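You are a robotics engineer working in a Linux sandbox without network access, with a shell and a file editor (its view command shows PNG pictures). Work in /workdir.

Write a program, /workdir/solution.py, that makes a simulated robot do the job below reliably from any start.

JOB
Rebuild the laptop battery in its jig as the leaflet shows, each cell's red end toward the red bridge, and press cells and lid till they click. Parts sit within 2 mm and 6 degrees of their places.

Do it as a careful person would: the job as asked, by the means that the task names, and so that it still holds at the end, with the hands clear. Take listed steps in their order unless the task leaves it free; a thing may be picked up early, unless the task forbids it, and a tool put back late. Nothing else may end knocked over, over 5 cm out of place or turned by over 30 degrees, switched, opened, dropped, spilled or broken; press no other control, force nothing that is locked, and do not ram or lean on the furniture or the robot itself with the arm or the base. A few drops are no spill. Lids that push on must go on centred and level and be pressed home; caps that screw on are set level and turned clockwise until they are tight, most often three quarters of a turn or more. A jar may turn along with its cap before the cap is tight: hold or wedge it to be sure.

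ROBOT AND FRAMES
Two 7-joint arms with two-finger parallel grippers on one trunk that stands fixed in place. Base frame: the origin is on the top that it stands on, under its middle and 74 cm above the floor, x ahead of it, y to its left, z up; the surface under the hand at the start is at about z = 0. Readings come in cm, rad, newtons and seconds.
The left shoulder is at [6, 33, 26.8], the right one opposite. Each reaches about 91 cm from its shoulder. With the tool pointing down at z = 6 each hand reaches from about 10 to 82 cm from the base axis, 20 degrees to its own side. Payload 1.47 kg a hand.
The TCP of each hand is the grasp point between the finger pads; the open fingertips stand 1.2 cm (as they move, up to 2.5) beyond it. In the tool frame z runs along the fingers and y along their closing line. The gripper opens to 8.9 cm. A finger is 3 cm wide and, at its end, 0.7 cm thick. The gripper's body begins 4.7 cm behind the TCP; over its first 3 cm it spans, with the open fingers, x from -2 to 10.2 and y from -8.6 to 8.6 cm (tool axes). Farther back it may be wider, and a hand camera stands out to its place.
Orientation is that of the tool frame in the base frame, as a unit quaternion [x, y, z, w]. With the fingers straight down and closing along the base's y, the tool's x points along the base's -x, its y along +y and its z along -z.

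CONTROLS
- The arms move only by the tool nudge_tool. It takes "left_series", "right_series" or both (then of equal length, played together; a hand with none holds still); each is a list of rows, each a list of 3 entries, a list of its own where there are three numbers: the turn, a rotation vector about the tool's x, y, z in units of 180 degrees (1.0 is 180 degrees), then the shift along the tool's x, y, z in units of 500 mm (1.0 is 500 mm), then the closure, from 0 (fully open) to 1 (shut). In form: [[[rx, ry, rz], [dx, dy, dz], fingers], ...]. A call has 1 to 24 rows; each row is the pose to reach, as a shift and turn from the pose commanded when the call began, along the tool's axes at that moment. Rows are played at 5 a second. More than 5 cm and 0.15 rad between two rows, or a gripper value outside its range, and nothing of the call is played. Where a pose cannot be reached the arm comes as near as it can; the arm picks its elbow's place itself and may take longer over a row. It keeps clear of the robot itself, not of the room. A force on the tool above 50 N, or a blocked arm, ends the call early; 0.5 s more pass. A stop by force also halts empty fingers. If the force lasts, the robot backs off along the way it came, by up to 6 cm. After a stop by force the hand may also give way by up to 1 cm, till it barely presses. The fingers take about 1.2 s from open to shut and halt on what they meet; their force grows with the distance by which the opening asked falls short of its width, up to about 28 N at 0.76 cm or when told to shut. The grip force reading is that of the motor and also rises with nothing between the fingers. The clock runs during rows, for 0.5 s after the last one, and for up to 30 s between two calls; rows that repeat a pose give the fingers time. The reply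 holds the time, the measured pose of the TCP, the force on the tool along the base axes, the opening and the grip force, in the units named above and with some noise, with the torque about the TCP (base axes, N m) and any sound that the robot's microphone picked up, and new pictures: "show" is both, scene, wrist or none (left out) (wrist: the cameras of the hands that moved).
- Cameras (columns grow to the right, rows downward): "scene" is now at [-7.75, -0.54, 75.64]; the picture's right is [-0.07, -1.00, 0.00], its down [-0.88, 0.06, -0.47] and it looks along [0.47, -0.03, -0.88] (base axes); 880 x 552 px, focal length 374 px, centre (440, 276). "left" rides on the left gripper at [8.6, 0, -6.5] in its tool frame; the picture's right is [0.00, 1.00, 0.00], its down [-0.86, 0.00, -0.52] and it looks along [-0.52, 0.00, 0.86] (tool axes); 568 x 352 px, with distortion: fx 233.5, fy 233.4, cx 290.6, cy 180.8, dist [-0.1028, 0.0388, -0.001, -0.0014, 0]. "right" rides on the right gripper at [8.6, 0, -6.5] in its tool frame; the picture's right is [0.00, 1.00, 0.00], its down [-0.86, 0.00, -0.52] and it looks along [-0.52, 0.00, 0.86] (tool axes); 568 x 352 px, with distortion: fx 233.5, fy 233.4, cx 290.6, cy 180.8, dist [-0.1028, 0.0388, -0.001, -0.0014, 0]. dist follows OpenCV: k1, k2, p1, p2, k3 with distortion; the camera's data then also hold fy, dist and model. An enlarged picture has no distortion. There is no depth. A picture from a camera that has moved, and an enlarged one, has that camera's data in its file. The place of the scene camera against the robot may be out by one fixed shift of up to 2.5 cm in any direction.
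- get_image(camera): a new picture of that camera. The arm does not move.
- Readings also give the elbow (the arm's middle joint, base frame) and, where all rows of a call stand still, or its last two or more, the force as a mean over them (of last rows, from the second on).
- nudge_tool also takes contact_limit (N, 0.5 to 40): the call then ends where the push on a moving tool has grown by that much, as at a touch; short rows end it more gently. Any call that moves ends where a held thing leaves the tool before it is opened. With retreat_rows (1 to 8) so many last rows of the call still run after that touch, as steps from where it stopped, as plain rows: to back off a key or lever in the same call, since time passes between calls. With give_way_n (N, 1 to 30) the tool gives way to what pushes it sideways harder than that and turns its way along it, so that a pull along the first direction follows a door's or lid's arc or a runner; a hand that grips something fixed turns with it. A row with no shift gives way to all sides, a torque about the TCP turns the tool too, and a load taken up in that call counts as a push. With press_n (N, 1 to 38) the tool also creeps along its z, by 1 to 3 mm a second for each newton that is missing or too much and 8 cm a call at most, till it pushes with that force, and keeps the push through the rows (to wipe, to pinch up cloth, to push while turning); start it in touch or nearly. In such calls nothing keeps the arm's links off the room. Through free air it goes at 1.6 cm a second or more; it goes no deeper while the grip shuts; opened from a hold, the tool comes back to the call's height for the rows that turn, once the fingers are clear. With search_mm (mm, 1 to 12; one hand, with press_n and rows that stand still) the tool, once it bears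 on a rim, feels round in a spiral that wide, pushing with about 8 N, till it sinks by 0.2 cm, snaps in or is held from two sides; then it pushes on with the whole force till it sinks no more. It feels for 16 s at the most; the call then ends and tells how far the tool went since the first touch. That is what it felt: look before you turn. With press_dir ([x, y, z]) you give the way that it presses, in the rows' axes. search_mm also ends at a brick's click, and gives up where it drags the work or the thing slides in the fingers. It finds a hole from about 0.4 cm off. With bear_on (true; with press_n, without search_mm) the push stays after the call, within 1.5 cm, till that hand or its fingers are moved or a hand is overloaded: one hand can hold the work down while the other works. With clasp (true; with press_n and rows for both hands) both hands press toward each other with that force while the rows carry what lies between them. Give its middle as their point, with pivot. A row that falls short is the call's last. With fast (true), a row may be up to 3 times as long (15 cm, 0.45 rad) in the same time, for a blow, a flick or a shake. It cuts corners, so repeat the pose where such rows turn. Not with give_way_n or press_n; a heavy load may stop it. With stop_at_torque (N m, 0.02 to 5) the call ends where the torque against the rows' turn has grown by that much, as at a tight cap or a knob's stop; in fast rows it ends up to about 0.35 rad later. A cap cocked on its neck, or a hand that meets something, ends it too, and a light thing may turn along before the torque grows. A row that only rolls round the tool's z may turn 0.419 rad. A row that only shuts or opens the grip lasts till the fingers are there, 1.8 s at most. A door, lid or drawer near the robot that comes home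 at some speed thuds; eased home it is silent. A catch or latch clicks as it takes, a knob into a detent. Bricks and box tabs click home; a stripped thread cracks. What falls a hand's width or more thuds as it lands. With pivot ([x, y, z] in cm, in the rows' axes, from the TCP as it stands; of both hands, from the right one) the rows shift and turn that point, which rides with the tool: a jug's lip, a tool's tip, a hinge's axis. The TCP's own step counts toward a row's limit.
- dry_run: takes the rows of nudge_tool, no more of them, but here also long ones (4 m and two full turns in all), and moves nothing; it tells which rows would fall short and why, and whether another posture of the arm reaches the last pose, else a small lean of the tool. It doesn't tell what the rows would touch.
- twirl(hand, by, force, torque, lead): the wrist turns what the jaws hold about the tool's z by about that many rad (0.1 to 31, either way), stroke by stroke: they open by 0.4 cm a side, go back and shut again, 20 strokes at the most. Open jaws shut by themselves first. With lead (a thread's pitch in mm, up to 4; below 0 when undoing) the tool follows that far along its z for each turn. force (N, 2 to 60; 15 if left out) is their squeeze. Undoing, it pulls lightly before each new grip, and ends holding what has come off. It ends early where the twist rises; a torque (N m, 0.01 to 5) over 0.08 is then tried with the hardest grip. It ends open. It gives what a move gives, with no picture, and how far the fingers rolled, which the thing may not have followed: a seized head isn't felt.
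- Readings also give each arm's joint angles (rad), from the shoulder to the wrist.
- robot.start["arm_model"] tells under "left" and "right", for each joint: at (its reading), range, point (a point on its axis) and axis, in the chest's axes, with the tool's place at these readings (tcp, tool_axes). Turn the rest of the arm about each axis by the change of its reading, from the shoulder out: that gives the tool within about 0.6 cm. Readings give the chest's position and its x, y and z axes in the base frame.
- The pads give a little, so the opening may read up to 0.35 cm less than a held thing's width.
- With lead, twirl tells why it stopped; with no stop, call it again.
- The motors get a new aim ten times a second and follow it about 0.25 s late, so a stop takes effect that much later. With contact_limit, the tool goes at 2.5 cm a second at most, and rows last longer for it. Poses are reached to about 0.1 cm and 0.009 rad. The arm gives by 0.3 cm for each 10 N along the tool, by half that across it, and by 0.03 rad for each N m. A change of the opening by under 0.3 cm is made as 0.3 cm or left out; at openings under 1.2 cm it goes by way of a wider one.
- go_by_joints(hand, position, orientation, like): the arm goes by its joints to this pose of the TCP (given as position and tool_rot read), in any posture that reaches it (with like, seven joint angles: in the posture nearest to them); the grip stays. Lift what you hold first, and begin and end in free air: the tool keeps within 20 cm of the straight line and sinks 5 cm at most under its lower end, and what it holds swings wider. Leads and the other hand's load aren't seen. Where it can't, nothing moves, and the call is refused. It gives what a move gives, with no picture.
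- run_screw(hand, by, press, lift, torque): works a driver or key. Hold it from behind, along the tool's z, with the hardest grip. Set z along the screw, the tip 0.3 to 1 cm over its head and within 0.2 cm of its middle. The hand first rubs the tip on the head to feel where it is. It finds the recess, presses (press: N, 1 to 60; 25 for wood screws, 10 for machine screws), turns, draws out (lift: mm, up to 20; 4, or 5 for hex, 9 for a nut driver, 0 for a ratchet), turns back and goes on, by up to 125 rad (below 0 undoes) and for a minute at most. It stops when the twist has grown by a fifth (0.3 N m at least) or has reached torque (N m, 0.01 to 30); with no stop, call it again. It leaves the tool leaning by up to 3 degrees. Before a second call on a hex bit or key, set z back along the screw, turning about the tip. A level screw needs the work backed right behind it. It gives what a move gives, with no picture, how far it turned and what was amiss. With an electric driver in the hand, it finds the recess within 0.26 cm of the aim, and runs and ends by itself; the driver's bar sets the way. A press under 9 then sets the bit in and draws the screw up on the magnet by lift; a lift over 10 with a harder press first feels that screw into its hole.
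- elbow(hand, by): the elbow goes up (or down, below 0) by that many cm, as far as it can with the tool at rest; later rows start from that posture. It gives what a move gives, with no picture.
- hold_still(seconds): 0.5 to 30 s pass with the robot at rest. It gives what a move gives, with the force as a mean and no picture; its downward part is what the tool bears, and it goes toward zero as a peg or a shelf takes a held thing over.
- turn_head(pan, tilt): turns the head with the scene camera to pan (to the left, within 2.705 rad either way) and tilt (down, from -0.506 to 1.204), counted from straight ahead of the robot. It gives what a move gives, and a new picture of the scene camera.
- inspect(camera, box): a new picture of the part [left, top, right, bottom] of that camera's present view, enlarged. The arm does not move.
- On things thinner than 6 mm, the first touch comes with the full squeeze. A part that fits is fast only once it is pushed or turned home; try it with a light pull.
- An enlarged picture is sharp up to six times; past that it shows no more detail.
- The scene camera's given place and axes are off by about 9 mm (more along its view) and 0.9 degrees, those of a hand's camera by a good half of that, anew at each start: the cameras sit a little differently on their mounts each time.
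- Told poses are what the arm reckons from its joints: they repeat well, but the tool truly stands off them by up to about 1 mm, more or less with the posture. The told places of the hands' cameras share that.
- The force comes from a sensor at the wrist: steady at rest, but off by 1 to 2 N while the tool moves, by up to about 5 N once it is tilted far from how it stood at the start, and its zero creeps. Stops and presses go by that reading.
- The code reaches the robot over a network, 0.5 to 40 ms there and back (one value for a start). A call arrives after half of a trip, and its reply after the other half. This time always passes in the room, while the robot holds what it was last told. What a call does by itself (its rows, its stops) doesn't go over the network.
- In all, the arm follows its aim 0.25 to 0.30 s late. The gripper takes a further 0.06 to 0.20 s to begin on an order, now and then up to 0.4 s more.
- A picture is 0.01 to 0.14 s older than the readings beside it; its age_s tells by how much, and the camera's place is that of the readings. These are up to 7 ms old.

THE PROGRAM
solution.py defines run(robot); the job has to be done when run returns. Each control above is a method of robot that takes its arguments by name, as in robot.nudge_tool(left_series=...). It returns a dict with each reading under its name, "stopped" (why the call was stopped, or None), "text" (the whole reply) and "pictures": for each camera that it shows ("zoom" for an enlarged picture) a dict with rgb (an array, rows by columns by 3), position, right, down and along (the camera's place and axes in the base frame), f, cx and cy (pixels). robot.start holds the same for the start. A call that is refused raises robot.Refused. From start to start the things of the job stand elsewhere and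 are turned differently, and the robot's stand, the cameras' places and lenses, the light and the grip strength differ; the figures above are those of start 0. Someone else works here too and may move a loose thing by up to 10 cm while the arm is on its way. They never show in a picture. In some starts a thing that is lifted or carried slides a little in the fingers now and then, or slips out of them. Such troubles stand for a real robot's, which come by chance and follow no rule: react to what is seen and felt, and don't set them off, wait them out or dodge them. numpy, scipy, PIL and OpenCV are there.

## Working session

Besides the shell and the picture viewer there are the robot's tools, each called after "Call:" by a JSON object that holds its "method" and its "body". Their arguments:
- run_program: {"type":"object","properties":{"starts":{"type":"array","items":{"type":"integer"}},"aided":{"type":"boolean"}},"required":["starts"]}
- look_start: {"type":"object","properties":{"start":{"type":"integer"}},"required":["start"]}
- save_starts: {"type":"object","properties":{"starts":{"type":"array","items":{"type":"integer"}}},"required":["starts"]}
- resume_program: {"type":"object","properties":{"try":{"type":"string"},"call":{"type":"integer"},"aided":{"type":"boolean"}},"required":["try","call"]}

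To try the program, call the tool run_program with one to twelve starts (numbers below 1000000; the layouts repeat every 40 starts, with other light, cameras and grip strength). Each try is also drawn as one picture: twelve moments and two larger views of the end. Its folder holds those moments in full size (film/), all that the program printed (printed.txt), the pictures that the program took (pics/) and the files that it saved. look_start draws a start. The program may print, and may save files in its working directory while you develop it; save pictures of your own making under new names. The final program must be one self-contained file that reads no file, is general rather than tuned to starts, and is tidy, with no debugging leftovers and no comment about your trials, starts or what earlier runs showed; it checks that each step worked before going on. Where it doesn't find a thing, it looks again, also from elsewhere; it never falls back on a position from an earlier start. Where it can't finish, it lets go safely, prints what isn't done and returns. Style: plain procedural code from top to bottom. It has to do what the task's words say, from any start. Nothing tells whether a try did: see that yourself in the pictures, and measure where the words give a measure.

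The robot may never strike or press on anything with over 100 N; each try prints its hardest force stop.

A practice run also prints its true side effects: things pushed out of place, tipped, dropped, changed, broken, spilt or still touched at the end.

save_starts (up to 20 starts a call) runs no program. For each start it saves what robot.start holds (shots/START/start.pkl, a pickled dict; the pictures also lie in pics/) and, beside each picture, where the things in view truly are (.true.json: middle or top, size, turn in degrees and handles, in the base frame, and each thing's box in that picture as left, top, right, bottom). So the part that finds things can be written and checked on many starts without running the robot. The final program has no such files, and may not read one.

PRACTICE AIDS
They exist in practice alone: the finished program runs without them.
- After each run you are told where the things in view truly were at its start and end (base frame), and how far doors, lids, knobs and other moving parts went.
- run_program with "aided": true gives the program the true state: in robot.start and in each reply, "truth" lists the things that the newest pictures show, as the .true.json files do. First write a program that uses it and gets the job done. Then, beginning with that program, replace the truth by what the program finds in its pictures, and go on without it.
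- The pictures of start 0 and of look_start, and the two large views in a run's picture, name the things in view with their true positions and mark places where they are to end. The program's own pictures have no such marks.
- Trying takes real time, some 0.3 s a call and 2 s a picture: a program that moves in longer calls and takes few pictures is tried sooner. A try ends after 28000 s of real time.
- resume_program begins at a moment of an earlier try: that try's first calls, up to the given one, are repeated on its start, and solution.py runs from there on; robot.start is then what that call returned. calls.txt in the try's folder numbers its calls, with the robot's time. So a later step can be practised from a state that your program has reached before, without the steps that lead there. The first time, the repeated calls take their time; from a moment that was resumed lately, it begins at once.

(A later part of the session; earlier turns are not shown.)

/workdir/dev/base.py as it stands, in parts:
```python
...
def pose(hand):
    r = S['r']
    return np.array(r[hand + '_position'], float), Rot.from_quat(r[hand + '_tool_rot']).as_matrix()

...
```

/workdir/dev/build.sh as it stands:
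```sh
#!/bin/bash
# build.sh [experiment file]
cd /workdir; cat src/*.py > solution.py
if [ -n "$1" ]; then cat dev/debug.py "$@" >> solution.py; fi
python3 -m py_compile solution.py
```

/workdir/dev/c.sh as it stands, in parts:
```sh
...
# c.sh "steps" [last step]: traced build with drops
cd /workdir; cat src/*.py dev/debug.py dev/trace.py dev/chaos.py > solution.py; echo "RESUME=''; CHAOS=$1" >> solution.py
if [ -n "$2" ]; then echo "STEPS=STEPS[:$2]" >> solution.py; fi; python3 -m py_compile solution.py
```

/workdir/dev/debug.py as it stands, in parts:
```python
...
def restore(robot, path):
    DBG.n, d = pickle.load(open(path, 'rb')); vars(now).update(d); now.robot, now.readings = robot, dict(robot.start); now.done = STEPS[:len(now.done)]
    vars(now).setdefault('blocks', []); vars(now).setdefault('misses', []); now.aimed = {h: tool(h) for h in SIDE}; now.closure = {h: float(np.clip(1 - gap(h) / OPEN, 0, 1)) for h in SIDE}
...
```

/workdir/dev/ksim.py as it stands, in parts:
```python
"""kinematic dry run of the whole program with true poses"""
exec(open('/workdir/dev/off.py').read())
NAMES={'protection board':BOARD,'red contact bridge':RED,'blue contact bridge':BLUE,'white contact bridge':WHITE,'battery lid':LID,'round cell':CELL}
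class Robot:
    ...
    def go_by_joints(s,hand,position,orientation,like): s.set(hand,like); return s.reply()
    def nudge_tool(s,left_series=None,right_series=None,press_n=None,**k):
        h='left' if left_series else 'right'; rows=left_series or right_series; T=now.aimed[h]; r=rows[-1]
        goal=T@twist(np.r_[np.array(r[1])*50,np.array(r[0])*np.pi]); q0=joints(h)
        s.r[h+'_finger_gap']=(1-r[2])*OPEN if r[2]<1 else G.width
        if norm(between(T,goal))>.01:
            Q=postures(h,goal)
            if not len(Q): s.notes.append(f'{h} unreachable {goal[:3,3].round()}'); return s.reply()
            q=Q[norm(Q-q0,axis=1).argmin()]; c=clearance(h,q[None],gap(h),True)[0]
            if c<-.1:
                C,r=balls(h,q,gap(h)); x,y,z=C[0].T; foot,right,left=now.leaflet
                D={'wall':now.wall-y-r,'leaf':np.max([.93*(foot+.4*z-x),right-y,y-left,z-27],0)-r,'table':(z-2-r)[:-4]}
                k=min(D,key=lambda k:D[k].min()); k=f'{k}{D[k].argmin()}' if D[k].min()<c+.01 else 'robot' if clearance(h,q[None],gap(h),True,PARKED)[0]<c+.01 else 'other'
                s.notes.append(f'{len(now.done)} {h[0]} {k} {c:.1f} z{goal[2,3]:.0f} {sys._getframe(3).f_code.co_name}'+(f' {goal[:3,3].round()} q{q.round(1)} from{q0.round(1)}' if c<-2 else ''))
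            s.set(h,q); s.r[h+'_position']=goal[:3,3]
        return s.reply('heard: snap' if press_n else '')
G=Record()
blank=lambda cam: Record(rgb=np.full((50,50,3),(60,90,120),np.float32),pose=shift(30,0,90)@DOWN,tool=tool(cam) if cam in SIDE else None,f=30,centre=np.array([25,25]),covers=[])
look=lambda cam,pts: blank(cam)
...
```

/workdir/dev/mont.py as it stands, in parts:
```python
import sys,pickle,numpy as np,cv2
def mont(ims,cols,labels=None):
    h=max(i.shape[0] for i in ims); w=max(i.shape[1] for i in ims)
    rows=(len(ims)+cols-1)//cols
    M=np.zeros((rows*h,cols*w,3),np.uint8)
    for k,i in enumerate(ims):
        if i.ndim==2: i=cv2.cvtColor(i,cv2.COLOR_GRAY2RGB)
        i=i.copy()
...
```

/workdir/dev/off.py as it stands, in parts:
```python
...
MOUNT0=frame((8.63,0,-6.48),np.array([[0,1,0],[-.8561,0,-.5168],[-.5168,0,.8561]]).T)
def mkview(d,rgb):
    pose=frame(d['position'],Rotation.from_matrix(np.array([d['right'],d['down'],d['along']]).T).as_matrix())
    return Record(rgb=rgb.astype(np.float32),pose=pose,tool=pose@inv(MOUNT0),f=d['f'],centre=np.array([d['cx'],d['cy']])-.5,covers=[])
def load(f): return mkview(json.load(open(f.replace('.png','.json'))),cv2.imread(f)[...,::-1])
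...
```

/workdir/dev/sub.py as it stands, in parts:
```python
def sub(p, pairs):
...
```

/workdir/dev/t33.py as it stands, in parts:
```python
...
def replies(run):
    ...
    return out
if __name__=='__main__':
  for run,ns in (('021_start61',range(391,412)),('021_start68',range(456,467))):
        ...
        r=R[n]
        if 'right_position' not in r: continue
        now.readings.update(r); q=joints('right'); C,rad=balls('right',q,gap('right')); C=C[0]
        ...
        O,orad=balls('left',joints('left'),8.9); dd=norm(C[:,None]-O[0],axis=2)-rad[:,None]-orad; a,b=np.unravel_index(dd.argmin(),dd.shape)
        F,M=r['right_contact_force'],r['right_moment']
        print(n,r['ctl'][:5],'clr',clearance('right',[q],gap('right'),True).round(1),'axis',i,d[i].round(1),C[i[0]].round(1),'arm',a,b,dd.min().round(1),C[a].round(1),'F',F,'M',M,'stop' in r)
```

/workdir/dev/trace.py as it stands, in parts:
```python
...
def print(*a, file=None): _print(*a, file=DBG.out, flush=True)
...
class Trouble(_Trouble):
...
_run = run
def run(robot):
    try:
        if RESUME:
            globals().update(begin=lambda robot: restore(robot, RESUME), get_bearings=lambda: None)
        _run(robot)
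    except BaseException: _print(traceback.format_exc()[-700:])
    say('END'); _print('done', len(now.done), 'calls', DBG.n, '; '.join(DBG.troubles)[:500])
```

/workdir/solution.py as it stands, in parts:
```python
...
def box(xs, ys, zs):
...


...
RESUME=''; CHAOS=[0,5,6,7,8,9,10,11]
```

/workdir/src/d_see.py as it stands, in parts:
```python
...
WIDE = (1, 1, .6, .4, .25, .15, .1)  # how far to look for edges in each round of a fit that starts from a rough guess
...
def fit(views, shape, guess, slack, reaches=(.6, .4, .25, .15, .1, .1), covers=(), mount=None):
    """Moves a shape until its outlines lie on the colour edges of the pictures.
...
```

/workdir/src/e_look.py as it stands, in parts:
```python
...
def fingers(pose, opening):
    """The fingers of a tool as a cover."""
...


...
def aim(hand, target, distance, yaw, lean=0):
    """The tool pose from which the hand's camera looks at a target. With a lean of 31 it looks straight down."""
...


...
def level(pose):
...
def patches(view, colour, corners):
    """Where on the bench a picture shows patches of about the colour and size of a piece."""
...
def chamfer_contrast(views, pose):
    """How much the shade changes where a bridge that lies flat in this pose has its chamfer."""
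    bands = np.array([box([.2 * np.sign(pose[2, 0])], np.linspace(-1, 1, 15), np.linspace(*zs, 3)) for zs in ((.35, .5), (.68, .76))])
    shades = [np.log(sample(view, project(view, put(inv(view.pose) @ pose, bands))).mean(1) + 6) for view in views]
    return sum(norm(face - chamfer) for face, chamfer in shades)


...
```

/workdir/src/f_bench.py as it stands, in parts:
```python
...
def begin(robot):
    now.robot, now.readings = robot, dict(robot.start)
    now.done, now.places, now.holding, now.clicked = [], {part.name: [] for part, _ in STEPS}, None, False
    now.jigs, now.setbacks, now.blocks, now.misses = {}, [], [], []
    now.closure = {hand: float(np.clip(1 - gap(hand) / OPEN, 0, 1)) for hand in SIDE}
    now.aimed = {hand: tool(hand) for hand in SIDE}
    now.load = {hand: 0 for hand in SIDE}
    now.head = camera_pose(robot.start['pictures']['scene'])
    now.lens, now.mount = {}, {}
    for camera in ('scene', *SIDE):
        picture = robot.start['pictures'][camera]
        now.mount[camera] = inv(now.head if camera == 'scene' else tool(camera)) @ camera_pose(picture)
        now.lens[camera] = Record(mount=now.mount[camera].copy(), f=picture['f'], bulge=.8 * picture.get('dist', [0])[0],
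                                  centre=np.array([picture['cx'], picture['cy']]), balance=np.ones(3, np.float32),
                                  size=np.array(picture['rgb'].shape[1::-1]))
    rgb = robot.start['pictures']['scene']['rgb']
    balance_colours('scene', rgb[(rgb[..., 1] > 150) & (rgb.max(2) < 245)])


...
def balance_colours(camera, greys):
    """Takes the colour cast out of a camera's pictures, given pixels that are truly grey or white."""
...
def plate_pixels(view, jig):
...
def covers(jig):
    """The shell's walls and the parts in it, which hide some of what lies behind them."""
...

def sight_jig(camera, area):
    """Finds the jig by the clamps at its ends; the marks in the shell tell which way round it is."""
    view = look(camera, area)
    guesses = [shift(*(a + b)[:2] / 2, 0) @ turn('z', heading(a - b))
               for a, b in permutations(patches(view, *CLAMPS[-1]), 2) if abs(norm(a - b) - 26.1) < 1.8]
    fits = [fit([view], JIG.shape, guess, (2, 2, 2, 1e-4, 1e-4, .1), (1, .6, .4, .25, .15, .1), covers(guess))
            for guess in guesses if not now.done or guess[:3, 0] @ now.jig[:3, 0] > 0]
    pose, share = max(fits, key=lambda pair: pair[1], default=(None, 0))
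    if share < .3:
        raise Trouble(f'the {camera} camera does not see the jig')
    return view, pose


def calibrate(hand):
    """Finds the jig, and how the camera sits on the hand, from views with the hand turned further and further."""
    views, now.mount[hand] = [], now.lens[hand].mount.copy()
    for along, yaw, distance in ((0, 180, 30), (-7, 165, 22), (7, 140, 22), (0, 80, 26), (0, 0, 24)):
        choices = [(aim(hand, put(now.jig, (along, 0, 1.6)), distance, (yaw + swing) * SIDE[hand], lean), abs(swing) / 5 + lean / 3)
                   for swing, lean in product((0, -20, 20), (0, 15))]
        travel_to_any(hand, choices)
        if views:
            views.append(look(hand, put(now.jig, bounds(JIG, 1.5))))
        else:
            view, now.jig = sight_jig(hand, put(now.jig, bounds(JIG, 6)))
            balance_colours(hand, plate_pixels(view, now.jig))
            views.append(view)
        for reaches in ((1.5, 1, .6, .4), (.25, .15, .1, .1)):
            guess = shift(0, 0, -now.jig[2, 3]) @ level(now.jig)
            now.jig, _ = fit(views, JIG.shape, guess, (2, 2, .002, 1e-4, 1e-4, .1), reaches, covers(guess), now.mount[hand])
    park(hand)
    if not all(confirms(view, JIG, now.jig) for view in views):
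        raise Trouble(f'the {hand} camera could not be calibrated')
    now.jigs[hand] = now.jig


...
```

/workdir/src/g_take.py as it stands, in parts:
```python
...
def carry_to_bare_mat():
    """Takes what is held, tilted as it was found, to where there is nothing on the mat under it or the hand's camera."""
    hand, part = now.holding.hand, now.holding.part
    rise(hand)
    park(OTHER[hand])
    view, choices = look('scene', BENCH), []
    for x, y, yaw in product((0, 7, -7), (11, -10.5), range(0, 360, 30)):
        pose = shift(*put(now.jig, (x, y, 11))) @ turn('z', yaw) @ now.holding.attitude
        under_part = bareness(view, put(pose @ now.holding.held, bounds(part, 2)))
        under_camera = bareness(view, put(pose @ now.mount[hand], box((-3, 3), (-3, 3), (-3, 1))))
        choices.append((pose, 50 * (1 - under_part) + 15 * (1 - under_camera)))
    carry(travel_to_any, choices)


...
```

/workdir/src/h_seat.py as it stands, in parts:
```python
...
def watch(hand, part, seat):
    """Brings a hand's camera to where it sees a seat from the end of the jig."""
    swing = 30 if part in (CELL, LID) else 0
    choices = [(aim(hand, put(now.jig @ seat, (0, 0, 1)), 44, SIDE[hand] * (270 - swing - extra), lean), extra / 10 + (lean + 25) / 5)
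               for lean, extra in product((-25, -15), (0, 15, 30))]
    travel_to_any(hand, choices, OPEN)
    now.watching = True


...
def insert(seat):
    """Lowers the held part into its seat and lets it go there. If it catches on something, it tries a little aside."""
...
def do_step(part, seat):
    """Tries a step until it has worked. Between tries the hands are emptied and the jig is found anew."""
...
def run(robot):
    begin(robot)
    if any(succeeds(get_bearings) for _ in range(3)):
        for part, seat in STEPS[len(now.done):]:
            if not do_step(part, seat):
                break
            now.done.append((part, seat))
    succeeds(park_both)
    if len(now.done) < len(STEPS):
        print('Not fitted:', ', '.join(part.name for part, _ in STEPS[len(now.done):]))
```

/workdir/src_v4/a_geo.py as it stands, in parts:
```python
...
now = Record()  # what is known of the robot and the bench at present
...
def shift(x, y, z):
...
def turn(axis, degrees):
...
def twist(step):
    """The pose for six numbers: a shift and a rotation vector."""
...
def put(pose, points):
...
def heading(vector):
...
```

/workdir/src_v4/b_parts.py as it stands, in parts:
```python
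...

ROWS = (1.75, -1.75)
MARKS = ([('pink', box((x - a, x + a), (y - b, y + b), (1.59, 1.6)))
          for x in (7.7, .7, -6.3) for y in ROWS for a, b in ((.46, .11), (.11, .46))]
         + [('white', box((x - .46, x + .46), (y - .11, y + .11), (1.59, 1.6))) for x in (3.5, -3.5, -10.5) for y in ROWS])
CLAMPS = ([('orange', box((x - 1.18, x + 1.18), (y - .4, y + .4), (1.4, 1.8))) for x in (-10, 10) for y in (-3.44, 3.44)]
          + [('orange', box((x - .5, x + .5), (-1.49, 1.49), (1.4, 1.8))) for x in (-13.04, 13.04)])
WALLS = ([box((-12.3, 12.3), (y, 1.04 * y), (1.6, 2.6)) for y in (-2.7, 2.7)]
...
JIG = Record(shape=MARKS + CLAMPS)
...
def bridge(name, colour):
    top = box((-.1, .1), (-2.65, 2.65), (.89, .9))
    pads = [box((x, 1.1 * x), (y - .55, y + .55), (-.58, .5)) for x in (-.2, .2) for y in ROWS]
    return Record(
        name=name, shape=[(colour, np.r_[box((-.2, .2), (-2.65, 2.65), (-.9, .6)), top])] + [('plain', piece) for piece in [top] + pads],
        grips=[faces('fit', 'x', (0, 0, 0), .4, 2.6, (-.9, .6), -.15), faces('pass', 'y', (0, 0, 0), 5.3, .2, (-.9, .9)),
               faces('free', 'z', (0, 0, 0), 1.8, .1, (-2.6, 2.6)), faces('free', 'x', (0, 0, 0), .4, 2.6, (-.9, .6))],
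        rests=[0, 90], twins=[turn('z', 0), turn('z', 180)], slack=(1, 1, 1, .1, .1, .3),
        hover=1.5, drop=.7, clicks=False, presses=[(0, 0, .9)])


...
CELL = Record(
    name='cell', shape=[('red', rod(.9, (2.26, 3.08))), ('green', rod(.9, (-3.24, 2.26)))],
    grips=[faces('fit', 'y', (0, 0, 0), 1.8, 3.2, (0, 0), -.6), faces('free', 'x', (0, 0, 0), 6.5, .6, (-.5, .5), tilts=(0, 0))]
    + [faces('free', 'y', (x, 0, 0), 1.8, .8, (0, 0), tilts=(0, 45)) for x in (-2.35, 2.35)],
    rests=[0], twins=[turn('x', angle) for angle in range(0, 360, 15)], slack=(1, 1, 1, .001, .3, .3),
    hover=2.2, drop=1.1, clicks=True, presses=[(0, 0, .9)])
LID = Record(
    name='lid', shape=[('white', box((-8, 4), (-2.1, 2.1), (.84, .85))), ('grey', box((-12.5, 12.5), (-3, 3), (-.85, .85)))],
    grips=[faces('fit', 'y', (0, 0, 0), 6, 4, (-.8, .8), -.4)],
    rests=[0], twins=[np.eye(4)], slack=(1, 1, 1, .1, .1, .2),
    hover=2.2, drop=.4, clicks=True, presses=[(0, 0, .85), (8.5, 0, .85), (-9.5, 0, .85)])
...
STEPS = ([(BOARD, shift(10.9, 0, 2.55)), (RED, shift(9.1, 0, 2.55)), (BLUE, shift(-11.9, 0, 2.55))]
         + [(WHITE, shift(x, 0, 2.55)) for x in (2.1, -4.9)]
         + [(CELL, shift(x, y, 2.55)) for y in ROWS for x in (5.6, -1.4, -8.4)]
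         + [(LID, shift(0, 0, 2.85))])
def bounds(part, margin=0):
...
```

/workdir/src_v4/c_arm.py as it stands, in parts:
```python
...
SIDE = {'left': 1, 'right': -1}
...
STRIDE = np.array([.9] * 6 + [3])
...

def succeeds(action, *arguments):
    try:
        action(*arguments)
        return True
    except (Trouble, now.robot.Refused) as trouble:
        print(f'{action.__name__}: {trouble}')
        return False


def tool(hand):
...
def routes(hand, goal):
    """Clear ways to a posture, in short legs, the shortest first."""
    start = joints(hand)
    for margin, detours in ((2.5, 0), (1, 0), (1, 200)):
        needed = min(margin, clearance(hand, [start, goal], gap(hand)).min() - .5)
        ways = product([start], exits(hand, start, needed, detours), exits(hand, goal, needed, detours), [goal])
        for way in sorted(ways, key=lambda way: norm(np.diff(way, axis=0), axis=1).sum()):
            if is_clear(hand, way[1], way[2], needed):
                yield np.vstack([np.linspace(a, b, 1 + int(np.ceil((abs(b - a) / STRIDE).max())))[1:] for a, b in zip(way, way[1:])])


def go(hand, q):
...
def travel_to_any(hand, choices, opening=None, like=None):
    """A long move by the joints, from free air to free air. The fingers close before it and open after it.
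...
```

```bash
cd /workdir && cat > dev/t40.py <<'E'
"""replays the calibration's pictures offline, with the mount put off on purpose"""
exec(open('/workdir/dev/off.py').read())
def views_of(run,k):
    fs=[f for f in sorted(glob.glob(f'/workdir/runs/{run}/pics/*_zoom.png'))[:30] if json.load(open(f.replace('.png','.json')))['position'][0]>0]
    out=[]
    for f in fs[5*k:5*k+5]:
        v=load(f); v.rgb=cv2.GaussianBlur(v.rgb,(0,0),.7); v.covers=fingers(v.tool,8.9); out.append(v)
    return out
def cal(V,m0,new):
    now.done=[]; now.mount={'h':m0.copy()}; views=[]
    for v in V:
        v=Record(**vars(v)); v.pose=v.tool@now.mount['h']
        if views: views.append(v)
        else:
            globals()['look']=lambda *a: v
            view,now.jig=sight_jig('h',None); views.append(view)
            if new:
                back=shift(*(-now.jig[2,3]/view.pose[2,2]*view.pose[:3,2]))
                now.jig,view.pose=back@now.jig,back@view.pose; now.mount['h']=inv(view.tool)@view.pose
        for reaches in ((1.5,1,.6,.4),(.25,.15,.1,.1)):
            guess=shift(0,0,-now.jig[2,3])@level(now.jig)
            now.jig,s=fit(views,JIG.shape,guess,(2,2,.002,1e-4,1e-4,.1),reaches,covers(guess),now.mount['h'])
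    return min(fit([v],JIG.shape,now.jig,[.03]*3+[.005]*3,[.3])[1] for v in views),now.mount['h']
if __name__=='__main__':
    rng=np.random.default_rng(0)
    for run,k in (('030_start158',0),('028_start130',0),('028_start149',1)):
        V=views_of(run,k)
        if run[:3]=='030': print('as it was',[round(cal(V,MOUNT0,n)[0],2) for n in (0,1)])
        true=cal(V,MOUNT0,1)[1]; res=[]
        for i in range(14):
            m=true@twist(rng.normal(size=6)*(.6,.6,1.5,.015,.015,.015)); r=[]
            for n in (0,1):
                try: s,mm=cal(V,m,n); r.append(f'{s:.2f}')
                except Trouble: r.append('none')
            res.append('/'.join(r))
        print(run,' '.join(res),flush=True)
E
time python3 dev/t40.py
```

```text
as it was [np.float64(0.66), np.float64(0.66)]
030_start158 0.65/0.66 0.66/0.66 0.06/0.05 0.66/0.66 0.66/0.66 0.66/0.66 0.66/0.66 0.66/0.66 0.66/0.66 0.66/0.66 none/none 0.66/0.66 none/none 0.66/0.66
028_start130 0.68/0.68 0.68/0.68 none/none 0.68/0.68 0.68/0.68 none/none 0.68/0.68 0.68/0.68 0.68/0.68 0.68/0.68 none/none 0.68/0.68 none/none none/none
028_start149 0.69/0.69 0.69/0.69 0.69/0.69 0.69/0.69 0.69/0.69 0.69/0.69 0.69/0.69 0.69/0.69 0.69/0.69 0.69/0.69 0.69/0.69 none/none 0.69/0.69 0.69/0.69
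real	1m3.234s
user	1m3.338s
sys	0m0.163s
```

```bash
cd /workdir && python3 - <<'E'
import sys; sys.path.insert(0,'dev')
from sub import sub
sub('src/f_bench.py',[
('''    guesses = [shift(*(a + b)[:2] / 2, 0) @ turn('z', heading(a - b))
               for a, b in permutations(patches(view, *CLAMPS[-1]), 2) if abs(norm(a - b) - 26.1) < 1.8]
''','''    eye = view.pose[:3, 3]
    guesses = [shift(*eye + ((a + b) / 2 - eye) * SPAN / norm(a - b) - (0, 0, 1.7)) @ turn('z', heading(a - b))
               for a, b in permutations(patches(view, *CLAMPS[-1]), 2) if abs(norm(a - b) - SPAN) < 4]
'''),
('''            balance_colours(hand, plate_pixels(view, now.jig))
            views.append(view)
''','''            balance_colours(hand, plate_pixels(view, now.jig))
            back = shift(*view.pose[:3, 2] * -now.jig[2, 3] / view.pose[2, 2])
            now.jig, view.pose = back @ now.jig, back @ view.pose
            views, now.mount[hand] = [view], inv(view.tool) @ view.pose
''')])
sub('src/b_parts.py',[("ROWS = (1.75, -1.75)\n","ROWS = (1.75, -1.75)\nSPAN = 26.08  # from the clamp at one end of the jig to the other\n"),
("for x in (-13.04, 13.04)])","for x in (-SPAN / 2, SPAN / 2)])")])
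E
time python3 dev/t40.py
```

```text
as it was [np.float64(0.66), np.float64(0.66)]
030_start158 0.66/0.66 0.66/0.66 0.66/0.66 0.66/0.66 0.66/0.66 0.66/0.66 0.66/0.66 0.66/0.66 0.66/0.66 0.66/0.66 0.66/0.66 0.66/0.66 0.00/0.66 0.66/0.66
028_start130 0.68/0.68 0.68/0.68 0.68/0.68 0.68/0.68 0.68/0.68 0.68/0.68 0.68/0.68 0.68/0.68 0.68/0.68 0.68/0.68 0.68/0.68 0.68/0.68 0.68/0.68 0.68/0.68
028_start149 0.69/0.69 0.69/0.69 0.69/0.69 0.69/0.69 0.69/0.69 0.69/0.69 0.69/0.69 0.69/0.69 0.69/0.69 0.69/0.69 0.69/0.69 0.69/0.69 0.69/0.69 0.69/0.69
real	1m30.326s
user	1m30.478s
sys	0m0.168s
```

```bash
cd /workdir && python3 - <<'E'
import sys; sys.path.insert(0,'dev')
from sub import sub
sub('src/f_bench.py',[
(('def sight_jig(camera, area):','def calibrate(hand):'),'''def sight_jig(camera, area):
    """Finds the jig by the clamps at its ends; the marks in the shell tell which way round it is."""
    view = look(camera, area)
    eye, fits = view.pose[:3, 3], []
    for a, b in permutations(patches(view, *CLAMPS[-1]), 2):
        guess = shift(*(eye + ((a + b) / 2 - eye) * SPAN / norm(a - b) - (0, 0, 1.7))) @ turn('z', heading(a - b))
        if abs(guess[2, 3]) < 6 and (not now.done or guess[:3, 0] @ now.jig[:3, 0] > 0):
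            fits.append(fit([view], JIG.shape, guess, (2, 2, 2, 1e-4, 1e-4, .1), WIDE[1:], covers(guess)))
    pose, share = max(fits, key=lambda pair: pair[1], default=(None, 0))
    if share < .3:
        raise Trouble(f'the {camera} camera does not see the jig')
    return view, pose


def first_view_of_jig(hand):
    """Finds the jig, and moves the hand's camera along its view until the jig stands on the bench."""
    view, seen = sight_jig(hand, put(now.jig, bounds(JIG, 6)))
    balance_colours(hand, plate_pixels(view, seen))
    back = shift(*(-seen[2, 3] / view.pose[2, 2] * view.pose[:3, 2]))
    now.jig, view.pose = back @ seen, back @ view.pose
    now.mount[hand] = inv(view.tool) @ view.pose
    return view


'''),
(('''        if views:
            views.append(look(hand''','        for reaches in'),'''        views.append(look(hand, put(now.jig, bounds(JIG, 1.5))) if views else first_view_of_jig(hand))
'''),
])
sub('src/h_seat.py',[('for part, seat in STEPS[len(now.done):]:\n            if not do_step','for part, seat in STEPS:\n            if not do_step')])
# the traced build resumes by skipping the steps that are done
sub('dev/trace.py',[("            globals().update(begin=lambda robot: restore(robot, RESUME), get_bearings=lambda: None)\n        _run(robot)",
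"            restore(robot, RESUME)\n            for part, seat in STEPS[len(now.done):]:\n                if not do_step(part, seat): break\n                now.done.append((part, seat))\n            succeeds(park_both)\n        else: _run(robot)")])
E
python3 dev/t40.py | cut -c1-170 &
python3 dev/ksim.py "range(0,40,4)" 160 2>&1 | cut -c1-260; wait
```

```text
0 done 0 calls 16 path 8 0s  | 0 the left arm has no clear way in calibrate ; 0 the left arm has no clear way in calibrate ; 0 the left arm has no clear way in calibrate
4 done 0 calls 15 path 8 0s  | 0 the left arm has no clear way in calibrate ; 0 the left arm has no clear way in calibrate ; 0 the left arm has no clear way in calibrate
8 done 0 calls 16 path 8 0s  | 0 the left arm has no clear way in calibrate ; 0 the left arm has no clear way in calibrate ; 0 the left arm has no clear way in calibrate
12 done 0 calls 16 path 8 0s  | 0 the left arm has no clear way in calibrate ; 0 the left arm has no clear way in calibrate ; 0 the left arm has no clear way in calibrate
16 done 0 calls 15 path 7 0s  | 0 the left arm has no clear way in calibrate ; 0 the left arm has no clear way in calibrate ; 0 the left arm has no clear way in calibrate
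20 done 0 calls 16 path 8 0s  | 0 the left arm has no clear way in calibrate ; 0 the left arm has no clear way in calibrate ; 0 the left arm has no clear way in calibrate
24 done 0 calls 15 path 10 1s  | 0 the left arm has no clear way in calibrate ; 0 the left arm has no clear way in calibrate ; 0 the left arm has no clear way in calibrate
28 done 0 calls 16 path 8 0s  | 0 the left arm has no clear way in calibrate ; 0 the left arm has no clear way in calibrate ; 0 the left arm has no clear way in calibrate
32 done 0 calls 15 path 8 0s  | 0 the left arm has no clear way in calibrate ; 0 the left arm has no clear way in calibrate ; 0 the left arm has no clear way in calibrate
36 done 0 calls 15 path 9 0s  | 0 the left arm has no clear way in calibrate ; 0 the left arm has no clear way in calibrate ; 0 the left arm has no clear way in calibrate
as it was [np.float64(0.66), np.float64(0.66)]
030_start158 0.66/0.66 0.66/0.66 0.66/0.66 0.66/0.66 0.66/0.66 0.66/0.66 0.66/0.66 0.66/0.66 0.66/0.66 0.66/0.66 0.66/0.66 0.66/0.66 0.00/0.66 0.66/0.66
028_start130 0.68/0.68 0.68/0.68 0.68/0.68 0.68/0.68 0.68/0.68 0.68/0.68 0.68/0.68 0.68/0.68 0.68/0.68 0.68/0.68 0.68/0.68 0.68/0.68 0.68/0.68 0.68/0.68
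028_start149 0.69/0.69 0.69/0.69 0.69/0.69 0.69/0.69 0.69/0.69 0.69/0.69 0.69/0.69 0.69/0.69 0.69/0.69 0.69/0.69 0.69/0.69 0.69/0.69 0.69/0.69 0.69/0.69
```

```bash
cd /workdir && sed -i "s|^blank=lambda cam: Record(rgb=np.full((50,50,3),(60,90,120),np.float32),pose=shift(30,0,90)@DOWN,|blank=lambda cam: Record(rgb=np.full((50,50,3),(60,90,120),np.float32),pose=tool(cam)@now.mount[cam] if cam in SIDE else shift(30,0,90)@DOWN,|" dev/ksim.py && (python3 dev/ksim.py "range(0,20)" 120 > /tmp/k1 2>&1 & python3 dev/ksim.py "range(20,40)" 120 > /tmp/k2 2>&1; wait); cat /tmp/k1 /tmp/k2 | sed -E 's/ path.*\|/ |/' | cut -c1-150 | paste - - | cut -c1-260
```

```text
0 done 12 calls 316 | 	1 done 12 calls 325 | 
2 done 12 calls 321 | 	3 done 12 calls 312 | 
4 done 12 calls 317 | 	5 done 12 calls 318 | 
6 done 12 calls 310 | 	7 done 12 calls 317 | 
8 done 12 calls 313 | 	9 done 12 calls 324 | 
10 done 12 calls 332 | 	11 done 12 calls 311 | 
12 done 12 calls 310 | 	13 done 12 calls 335 | 
14 done 12 calls 334 | 	15 done 12 calls 313 | 
16 done 12 calls 317 | 7 l wall8 -0.2 z3 grasp	17 done 12 calls 327 | 
18 done 12 calls 314 | 	19 done 12 calls 354 | 8 l table21 -0.3 z2 put_down
20 done 12 calls 312 | 	21 done 12 calls 343 | 
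22 done 12 calls 341 | 	23 done 12 calls 310 | 
24 done 12 calls 327 | 	25 done 12 calls 314 | 
26 done 12 calls 323 | 	27 done 12 calls 336 | 5 l table21 -0.3 z2 put_down
28 done 12 calls 346 | 6 l table21 -0.3 z2 put_down	29 done 12 calls 322 | 
30 done 12 calls 310 | 	31 done 12 calls 323 | 
32 done 12 calls 314 | 	33 done 12 calls 327 | 
34 done 12 calls 316 | 	35 done 12 calls 311 | 
36 done 12 calls 315 | 	37 done 12 calls 313 | 
38 done 12 calls 335 | 	39 done 12 calls 332 | 6 l table21 -0.3 z2 put_down
```

```bash
cd /workdir && grep -h -o 'passed its limit at [0-9]* N' runs/0[12]*/calls.log runs/030*/calls.log | sort | uniq -c; python3 - <<'E'
exec(open('/workdir/dev/t33.py').read().split("if __name__")[0])
for run,ns in (('028_start121',range(206,212)),('028_start143',range(339,346)),('028_start146',None)):
    R=replies(run)
    if ns is None:
        ns=[n for n in R if 'press_n' in R[n]['line']][-16:]
    for n in ns:
        r=R[n]; h='left' if 'left_series' in r['line'] else 'right'
        if h+'_position' in r: print(run[4:],n,re.search(r"press_n': \d+|contact_limit': \d+|$",r['line'].strip())[0],r[h+'_position'][2],r[h+'_contact_force'],'STOP' if 'stop' in r else '')
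E
```

```text
      7 passed its limit at 50 N
start121 206  10.57 [0.1 0.4 0.4] 
start121 207  8.32 [0.6 0.3 0.2] 
start121 208 contact_limit': 3 5.88 [0.1 0.6 0.8] STOP
start121 209 press_n': 8 5.94 [-0.3  0.8  1.3] STOP
start121 210  8.3 [0.1 0.8 0.3] 
start121 211  10.83 [0.2 0.3 0.2] 
start143 339  10.52 [ 0.   0.  -0.1] 
start143 340  8.33 [ 0.3  0.2 -0.1] 
start143 341 contact_limit': 3 5.82 [-0.1  0.3  0.6] STOP
start143 342 press_n': 8 5.83 [-0.3 -2.6  7.8] 
start143 343 press_n': 15 5.88 [-0.8  0.1  1.9] STOP
start143 344  8.32 [ 0.2  0.  -0.4] 
start143 345  10.9 [0.1 0.3 0. ] 
start146 205 press_n': 8 5.88 [-0.2  2.   7.8] 
start146 206 press_n': 15 5.87 [-0.7  4.1 14.3] 
start146 245 press_n': 8 5.81 [ 0.1 -2.9  7.9] 
start146 279 press_n': 8 5.9 [-0.9  1.1  7.8] 
start146 314 press_n': 8 5.84 [-0.1  3.4  8.6] 
start146 315 press_n': 15 5.85 [-1.6  5.2 14.4] 
start146 382 press_n': 8 5.78 [-0.1 -1.9  7. ] 
start146 383 press_n': 15 5.77 [-2.5 -4.2 14.7] 
start146 420 press_n': 8 5.87 [-0.1  2.1  7.4] 
start146 421 press_n': 15 5.86 [-1.8  4.3 14.2] 
start146 456 press_n': 8 6.29 [ 0.3 -2.6  7.6] 
start146 457 press_n': 15 6.16 [-2.7 -3.5 15.1] 
start146 461 press_n': 8 6.16 [-2.8 -2.1  8.5] 
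start146 465 press_n': 8 6.17 [-1.9 -2.8  7.9] 
```

```bash
cd /workdir && python3 - <<'E'
import glob
fs=sorted(glob.glob('src/*.py'))
for f in fs:
    s=open(f).read().strip('\n')+'\n'
    open(f,'w').write(s+('\n\n' if f!=fs[-1] else ''))
E
dev/build.sh; python3 - <<'E'
import ast,re,collections,builtins
s=open('/workdir/solution.py').read(); t=ast.parse(s); L=s.splitlines()
print(len(L),'lines; longest',max(map(len,L)),'; over 130:',[i+1 for i,l in enumerate(L) if len(l)>130])
loads=collections.Counter(n.id for n in ast.walk(t) if isinstance(n,ast.Name) and isinstance(n.ctx,ast.Load))
top=set()
for n in t.body:
    if isinstance(n,(ast.FunctionDef,ast.ClassDef)): top.add(n.name)
    elif isinstance(n,ast.Assign): top|={x.id for k in n.targets for x in ast.walk(k) if isinstance(x,ast.Name)}
    elif isinstance(n,(ast.Import,ast.ImportFrom)): top|={(a.asname or a.name) for a in n.names}
print('unused top',[x for x in top if not loads[x]])
for f in t.body:
    if isinstance(f,ast.FunctionDef):
        st={n.id for n in ast.walk(f) if isinstance(n,ast.Name) and isinstance(n.ctx,ast.Store)}|{a.arg for n in ast.walk(f) if isinstance(n,ast.arguments) for a in n.args+[x for x in (n.vararg,n.kwarg) if x]}
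        ld={n.id for n in ast.walk(f) if isinstance(n,ast.Name) and isinstance(n.ctx,ast.Load)}
        if st-ld-{'_'}: print('unused local',f.name,st-ld-{'_'})
        if ld-st-top-set(dir(builtins))-{'trouble','over_seat','effort'}: print('undefined',f.name,ld-st-top-set(dir(builtins)))
        if st&top: print('shadows',f.name,st&top)
at=collections.defaultdict(set)
for n in ast.walk(t):
    if isinstance(n,ast.Attribute) and isinstance(n.value,ast.Name) and n.value.id=='now': at[n.attr].add(type(n.ctx).__name__)
print('now.*',{k:v for k,v in at.items() if len(v)<2})
for i,l in enumerate(L):
    if l.startswith(('def ','class ')) and (L[i-1] or L[i-2] and not L[i-2].startswith('# --')): print('spacing',i+1,l)
print([ (i+1,l) for i,l in enumerate(L) if re.search(r'open\(|pickle|debug|trial|start \d|truth|TODO|time\.',l)])
E
grep -n '# ---' solution.py; grep -n "print(" solution.py
```

```text
1373 lines; longest 137 ; over 130: [116, 328, 649, 780, 1200]
unused top ['run']
shadows hidden {'covers'}
shadows edges {'covers'}
shadows fit {'covers'}
now.* {}
[]
23:# ---------------------------------------------------------------- geometry
79:# ---------------------------------------------------------------- the things
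162:# ---------------------------------------------------------------- the arms
419:# ---------------------------------------------------------------- seeing
695:# ---------------------------------------------------------------- getting to know the bench
828:# ---------------------------------------------------------------- finding a part
924:# ---------------------------------------------------------------- picking up
1195:# ---------------------------------------------------------------- putting in
1350:# ---------------------------------------------------------------- the job
195:        print(f'{action.__name__}: {trouble}')
1373:        print('Not fitted:', ', '.join(part.name for part, _ in STEPS[len(now.done):]))
```

```bash
cd /workdir && sed -i -E 's/\bcovers\((jig|guess|now\.jig)\)/jig_covers(\1)/g' src/*.py dev/trace.py dev/t40.py && python3 - <<'E'
import sys; sys.path.insert(0,'dev')
from sub import sub
sub('src/f_bench.py',[
('''    now.done, now.places, now.holding, now.clicked = [], {part.name: [] for part, _ in STEPS}, None, False
    now.jigs, now.setbacks, now.blocks, now.misses = {}, [], [], []
''','''    now.done, now.holding, now.clicked = [], None, False
    now.places = {part.name: [] for part, _ in STEPS}  # where loose parts were last seen
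    now.jigs = {}  # the jig's pose as each arm reckons it
    now.setbacks = []  # places that a hand's camera did not get over
    now.blocks = []  # where the fingers met something on their way down
    now.misses = []  # holds that failed
'''),
('''    now.load = {hand: 0 for hand in SIDE}
''','''    now.load = {hand: 0 for hand in SIDE}  # how far what a hand holds stands out to either side
'''),
])
sub('src/c_arm.py',[
('''def succeeds(action, *arguments):
    try:''','''def succeeds(action, *arguments):
    """Tries an action. A picture that leaves nothing to measure counts as a failure too."""
    try:'''),
('except (Trouble, now.robot.Refused) as trouble','except (Trouble, now.robot.Refused, ValueError) as trouble'),
('''                yield np.vstack([np.linspace(a, b, 1 + int(np.ceil((abs(b - a) / STRIDE).max())))[1:] for a, b in zip(way, way[1:])])
''','''                yield np.vstack([np.linspace(a, b, 1 + int(np.ceil((abs(b - a) / STRIDE).max())))[1:]
                                 for a, b in zip(way, way[1:])])
''')])
sub('src/b_parts.py',[
('''        name=name, shape=[(colour, np.r_[box((-.2, .2), (-2.65, 2.65), (-.9, .6)), top])] + [('plain', piece) for piece in [top] + pads],
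''','''        name=name, shape=[(colour, body)] + [('plain', piece) for piece in [top] + pads],
'''),
('''    pads = [box((x, 1.1''','''    body = np.r_[box((-.2, .2), (-2.65, 2.65), (-.9, .6)), top]
    pads = [box((x, 1.1''')])
sub('src/e_look.py',[
('''    bands = np.array([box([.2 * np.sign(pose[2, 0])], np.linspace(-1, 1, 15), np.linspace(*zs, 3)) for zs in ((.35, .5), (.68, .76))])
''','''    upper = [.2 * np.sign(pose[2, 0])]
    bands = np.array([box(upper, np.linspace(-1, 1, 15), np.linspace(*zs, 3)) for zs in ((.35, .5), (.68, .76))])
''')])
sub('src/f_bench.py',[
('''        choices = [(aim(hand, put(now.jig, (along, 0, 1.6)), distance, (yaw + swing) * SIDE[hand], lean), abs(swing) / 5 + lean / 3)
                   for swing, lean in product((0, -20, 20), (0, 15))]
        travel_to_any(hand, choices)
''','''        target = put(now.jig, (along, 0, 1.6))
        travel_to_any(hand, [(aim(hand, target, distance, (yaw + swing) * SIDE[hand], lean), abs(swing) / 5 + lean / 3)
                             for swing, lean in product((0, -20, 20), (0, 15))])
''')])
sub('src/h_seat.py',[
('''    swing = 30 if part in (CELL, LID) else 0
    choices = [(aim(hand, put(now.jig @ seat, (0, 0, 1)), 44, SIDE[hand] * (270 - swing - extra), lean), extra / 10 + (lean + 25) / 5)
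''','''    target, yaw = put(now.jig @ seat, (0, 0, 1)), 240 if part in (CELL, LID) else 270
    choices = [(aim(hand, target, 44, SIDE[hand] * (yaw - extra), lean), extra / 10 + (lean + 25) / 5)
''')])
E
grep -n "covers(" src/*.py | grep -v jig_covers; dev/build.sh; awk 'length>130' solution.py; python3 dev/ksim.py "[3,14,21]" 120 | cut -c1-160; rm -rf src_v5; cp -r src src_v5; md5sum solution.py; tail -25 solution.py
```

```text
3 done 12 calls 312 path 77 10s r1 r1 l1 r2 r1 r3 r2 l2 l2 l2 l2 r1 | 
14 done 12 calls 334 path 81 11s r2 r1 l1 r2 r1 r2 l2 l2 r9 l2 l2 l2 r1 | 
21 done 12 calls 343 path 89 12s r3 r1 l3 l2 r3 l2 r4 r5 r2 l3 l2 l2 r2 | 
fee131b9e6fb06ab12a8f2196eea9cc3  solution.py

# ---------------------------------------------------------------- the job

def do_step(part, seat):
    """Tries a step until it has worked. Between tries the hands are emptied and the jig is found anew."""
    now.fitter = None
    for _ in range(10):
        if succeeds(fit_part, part, seat):
            return True
        if now.holding:
            put_down()
        succeeds(check_jig)
    return False


def run(robot):
    begin(robot)
    if any(succeeds(get_bearings) for _ in range(3)):
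        for part, seat in STEPS:
            if not do_step(part, seat):
                break
            now.done.append((part, seat))
    succeeds(park_both)
    if len(now.done) < len(STEPS):
        print('Not fitted:', ', '.join(part.name for part, _ in STEPS[len(now.done):]))
```

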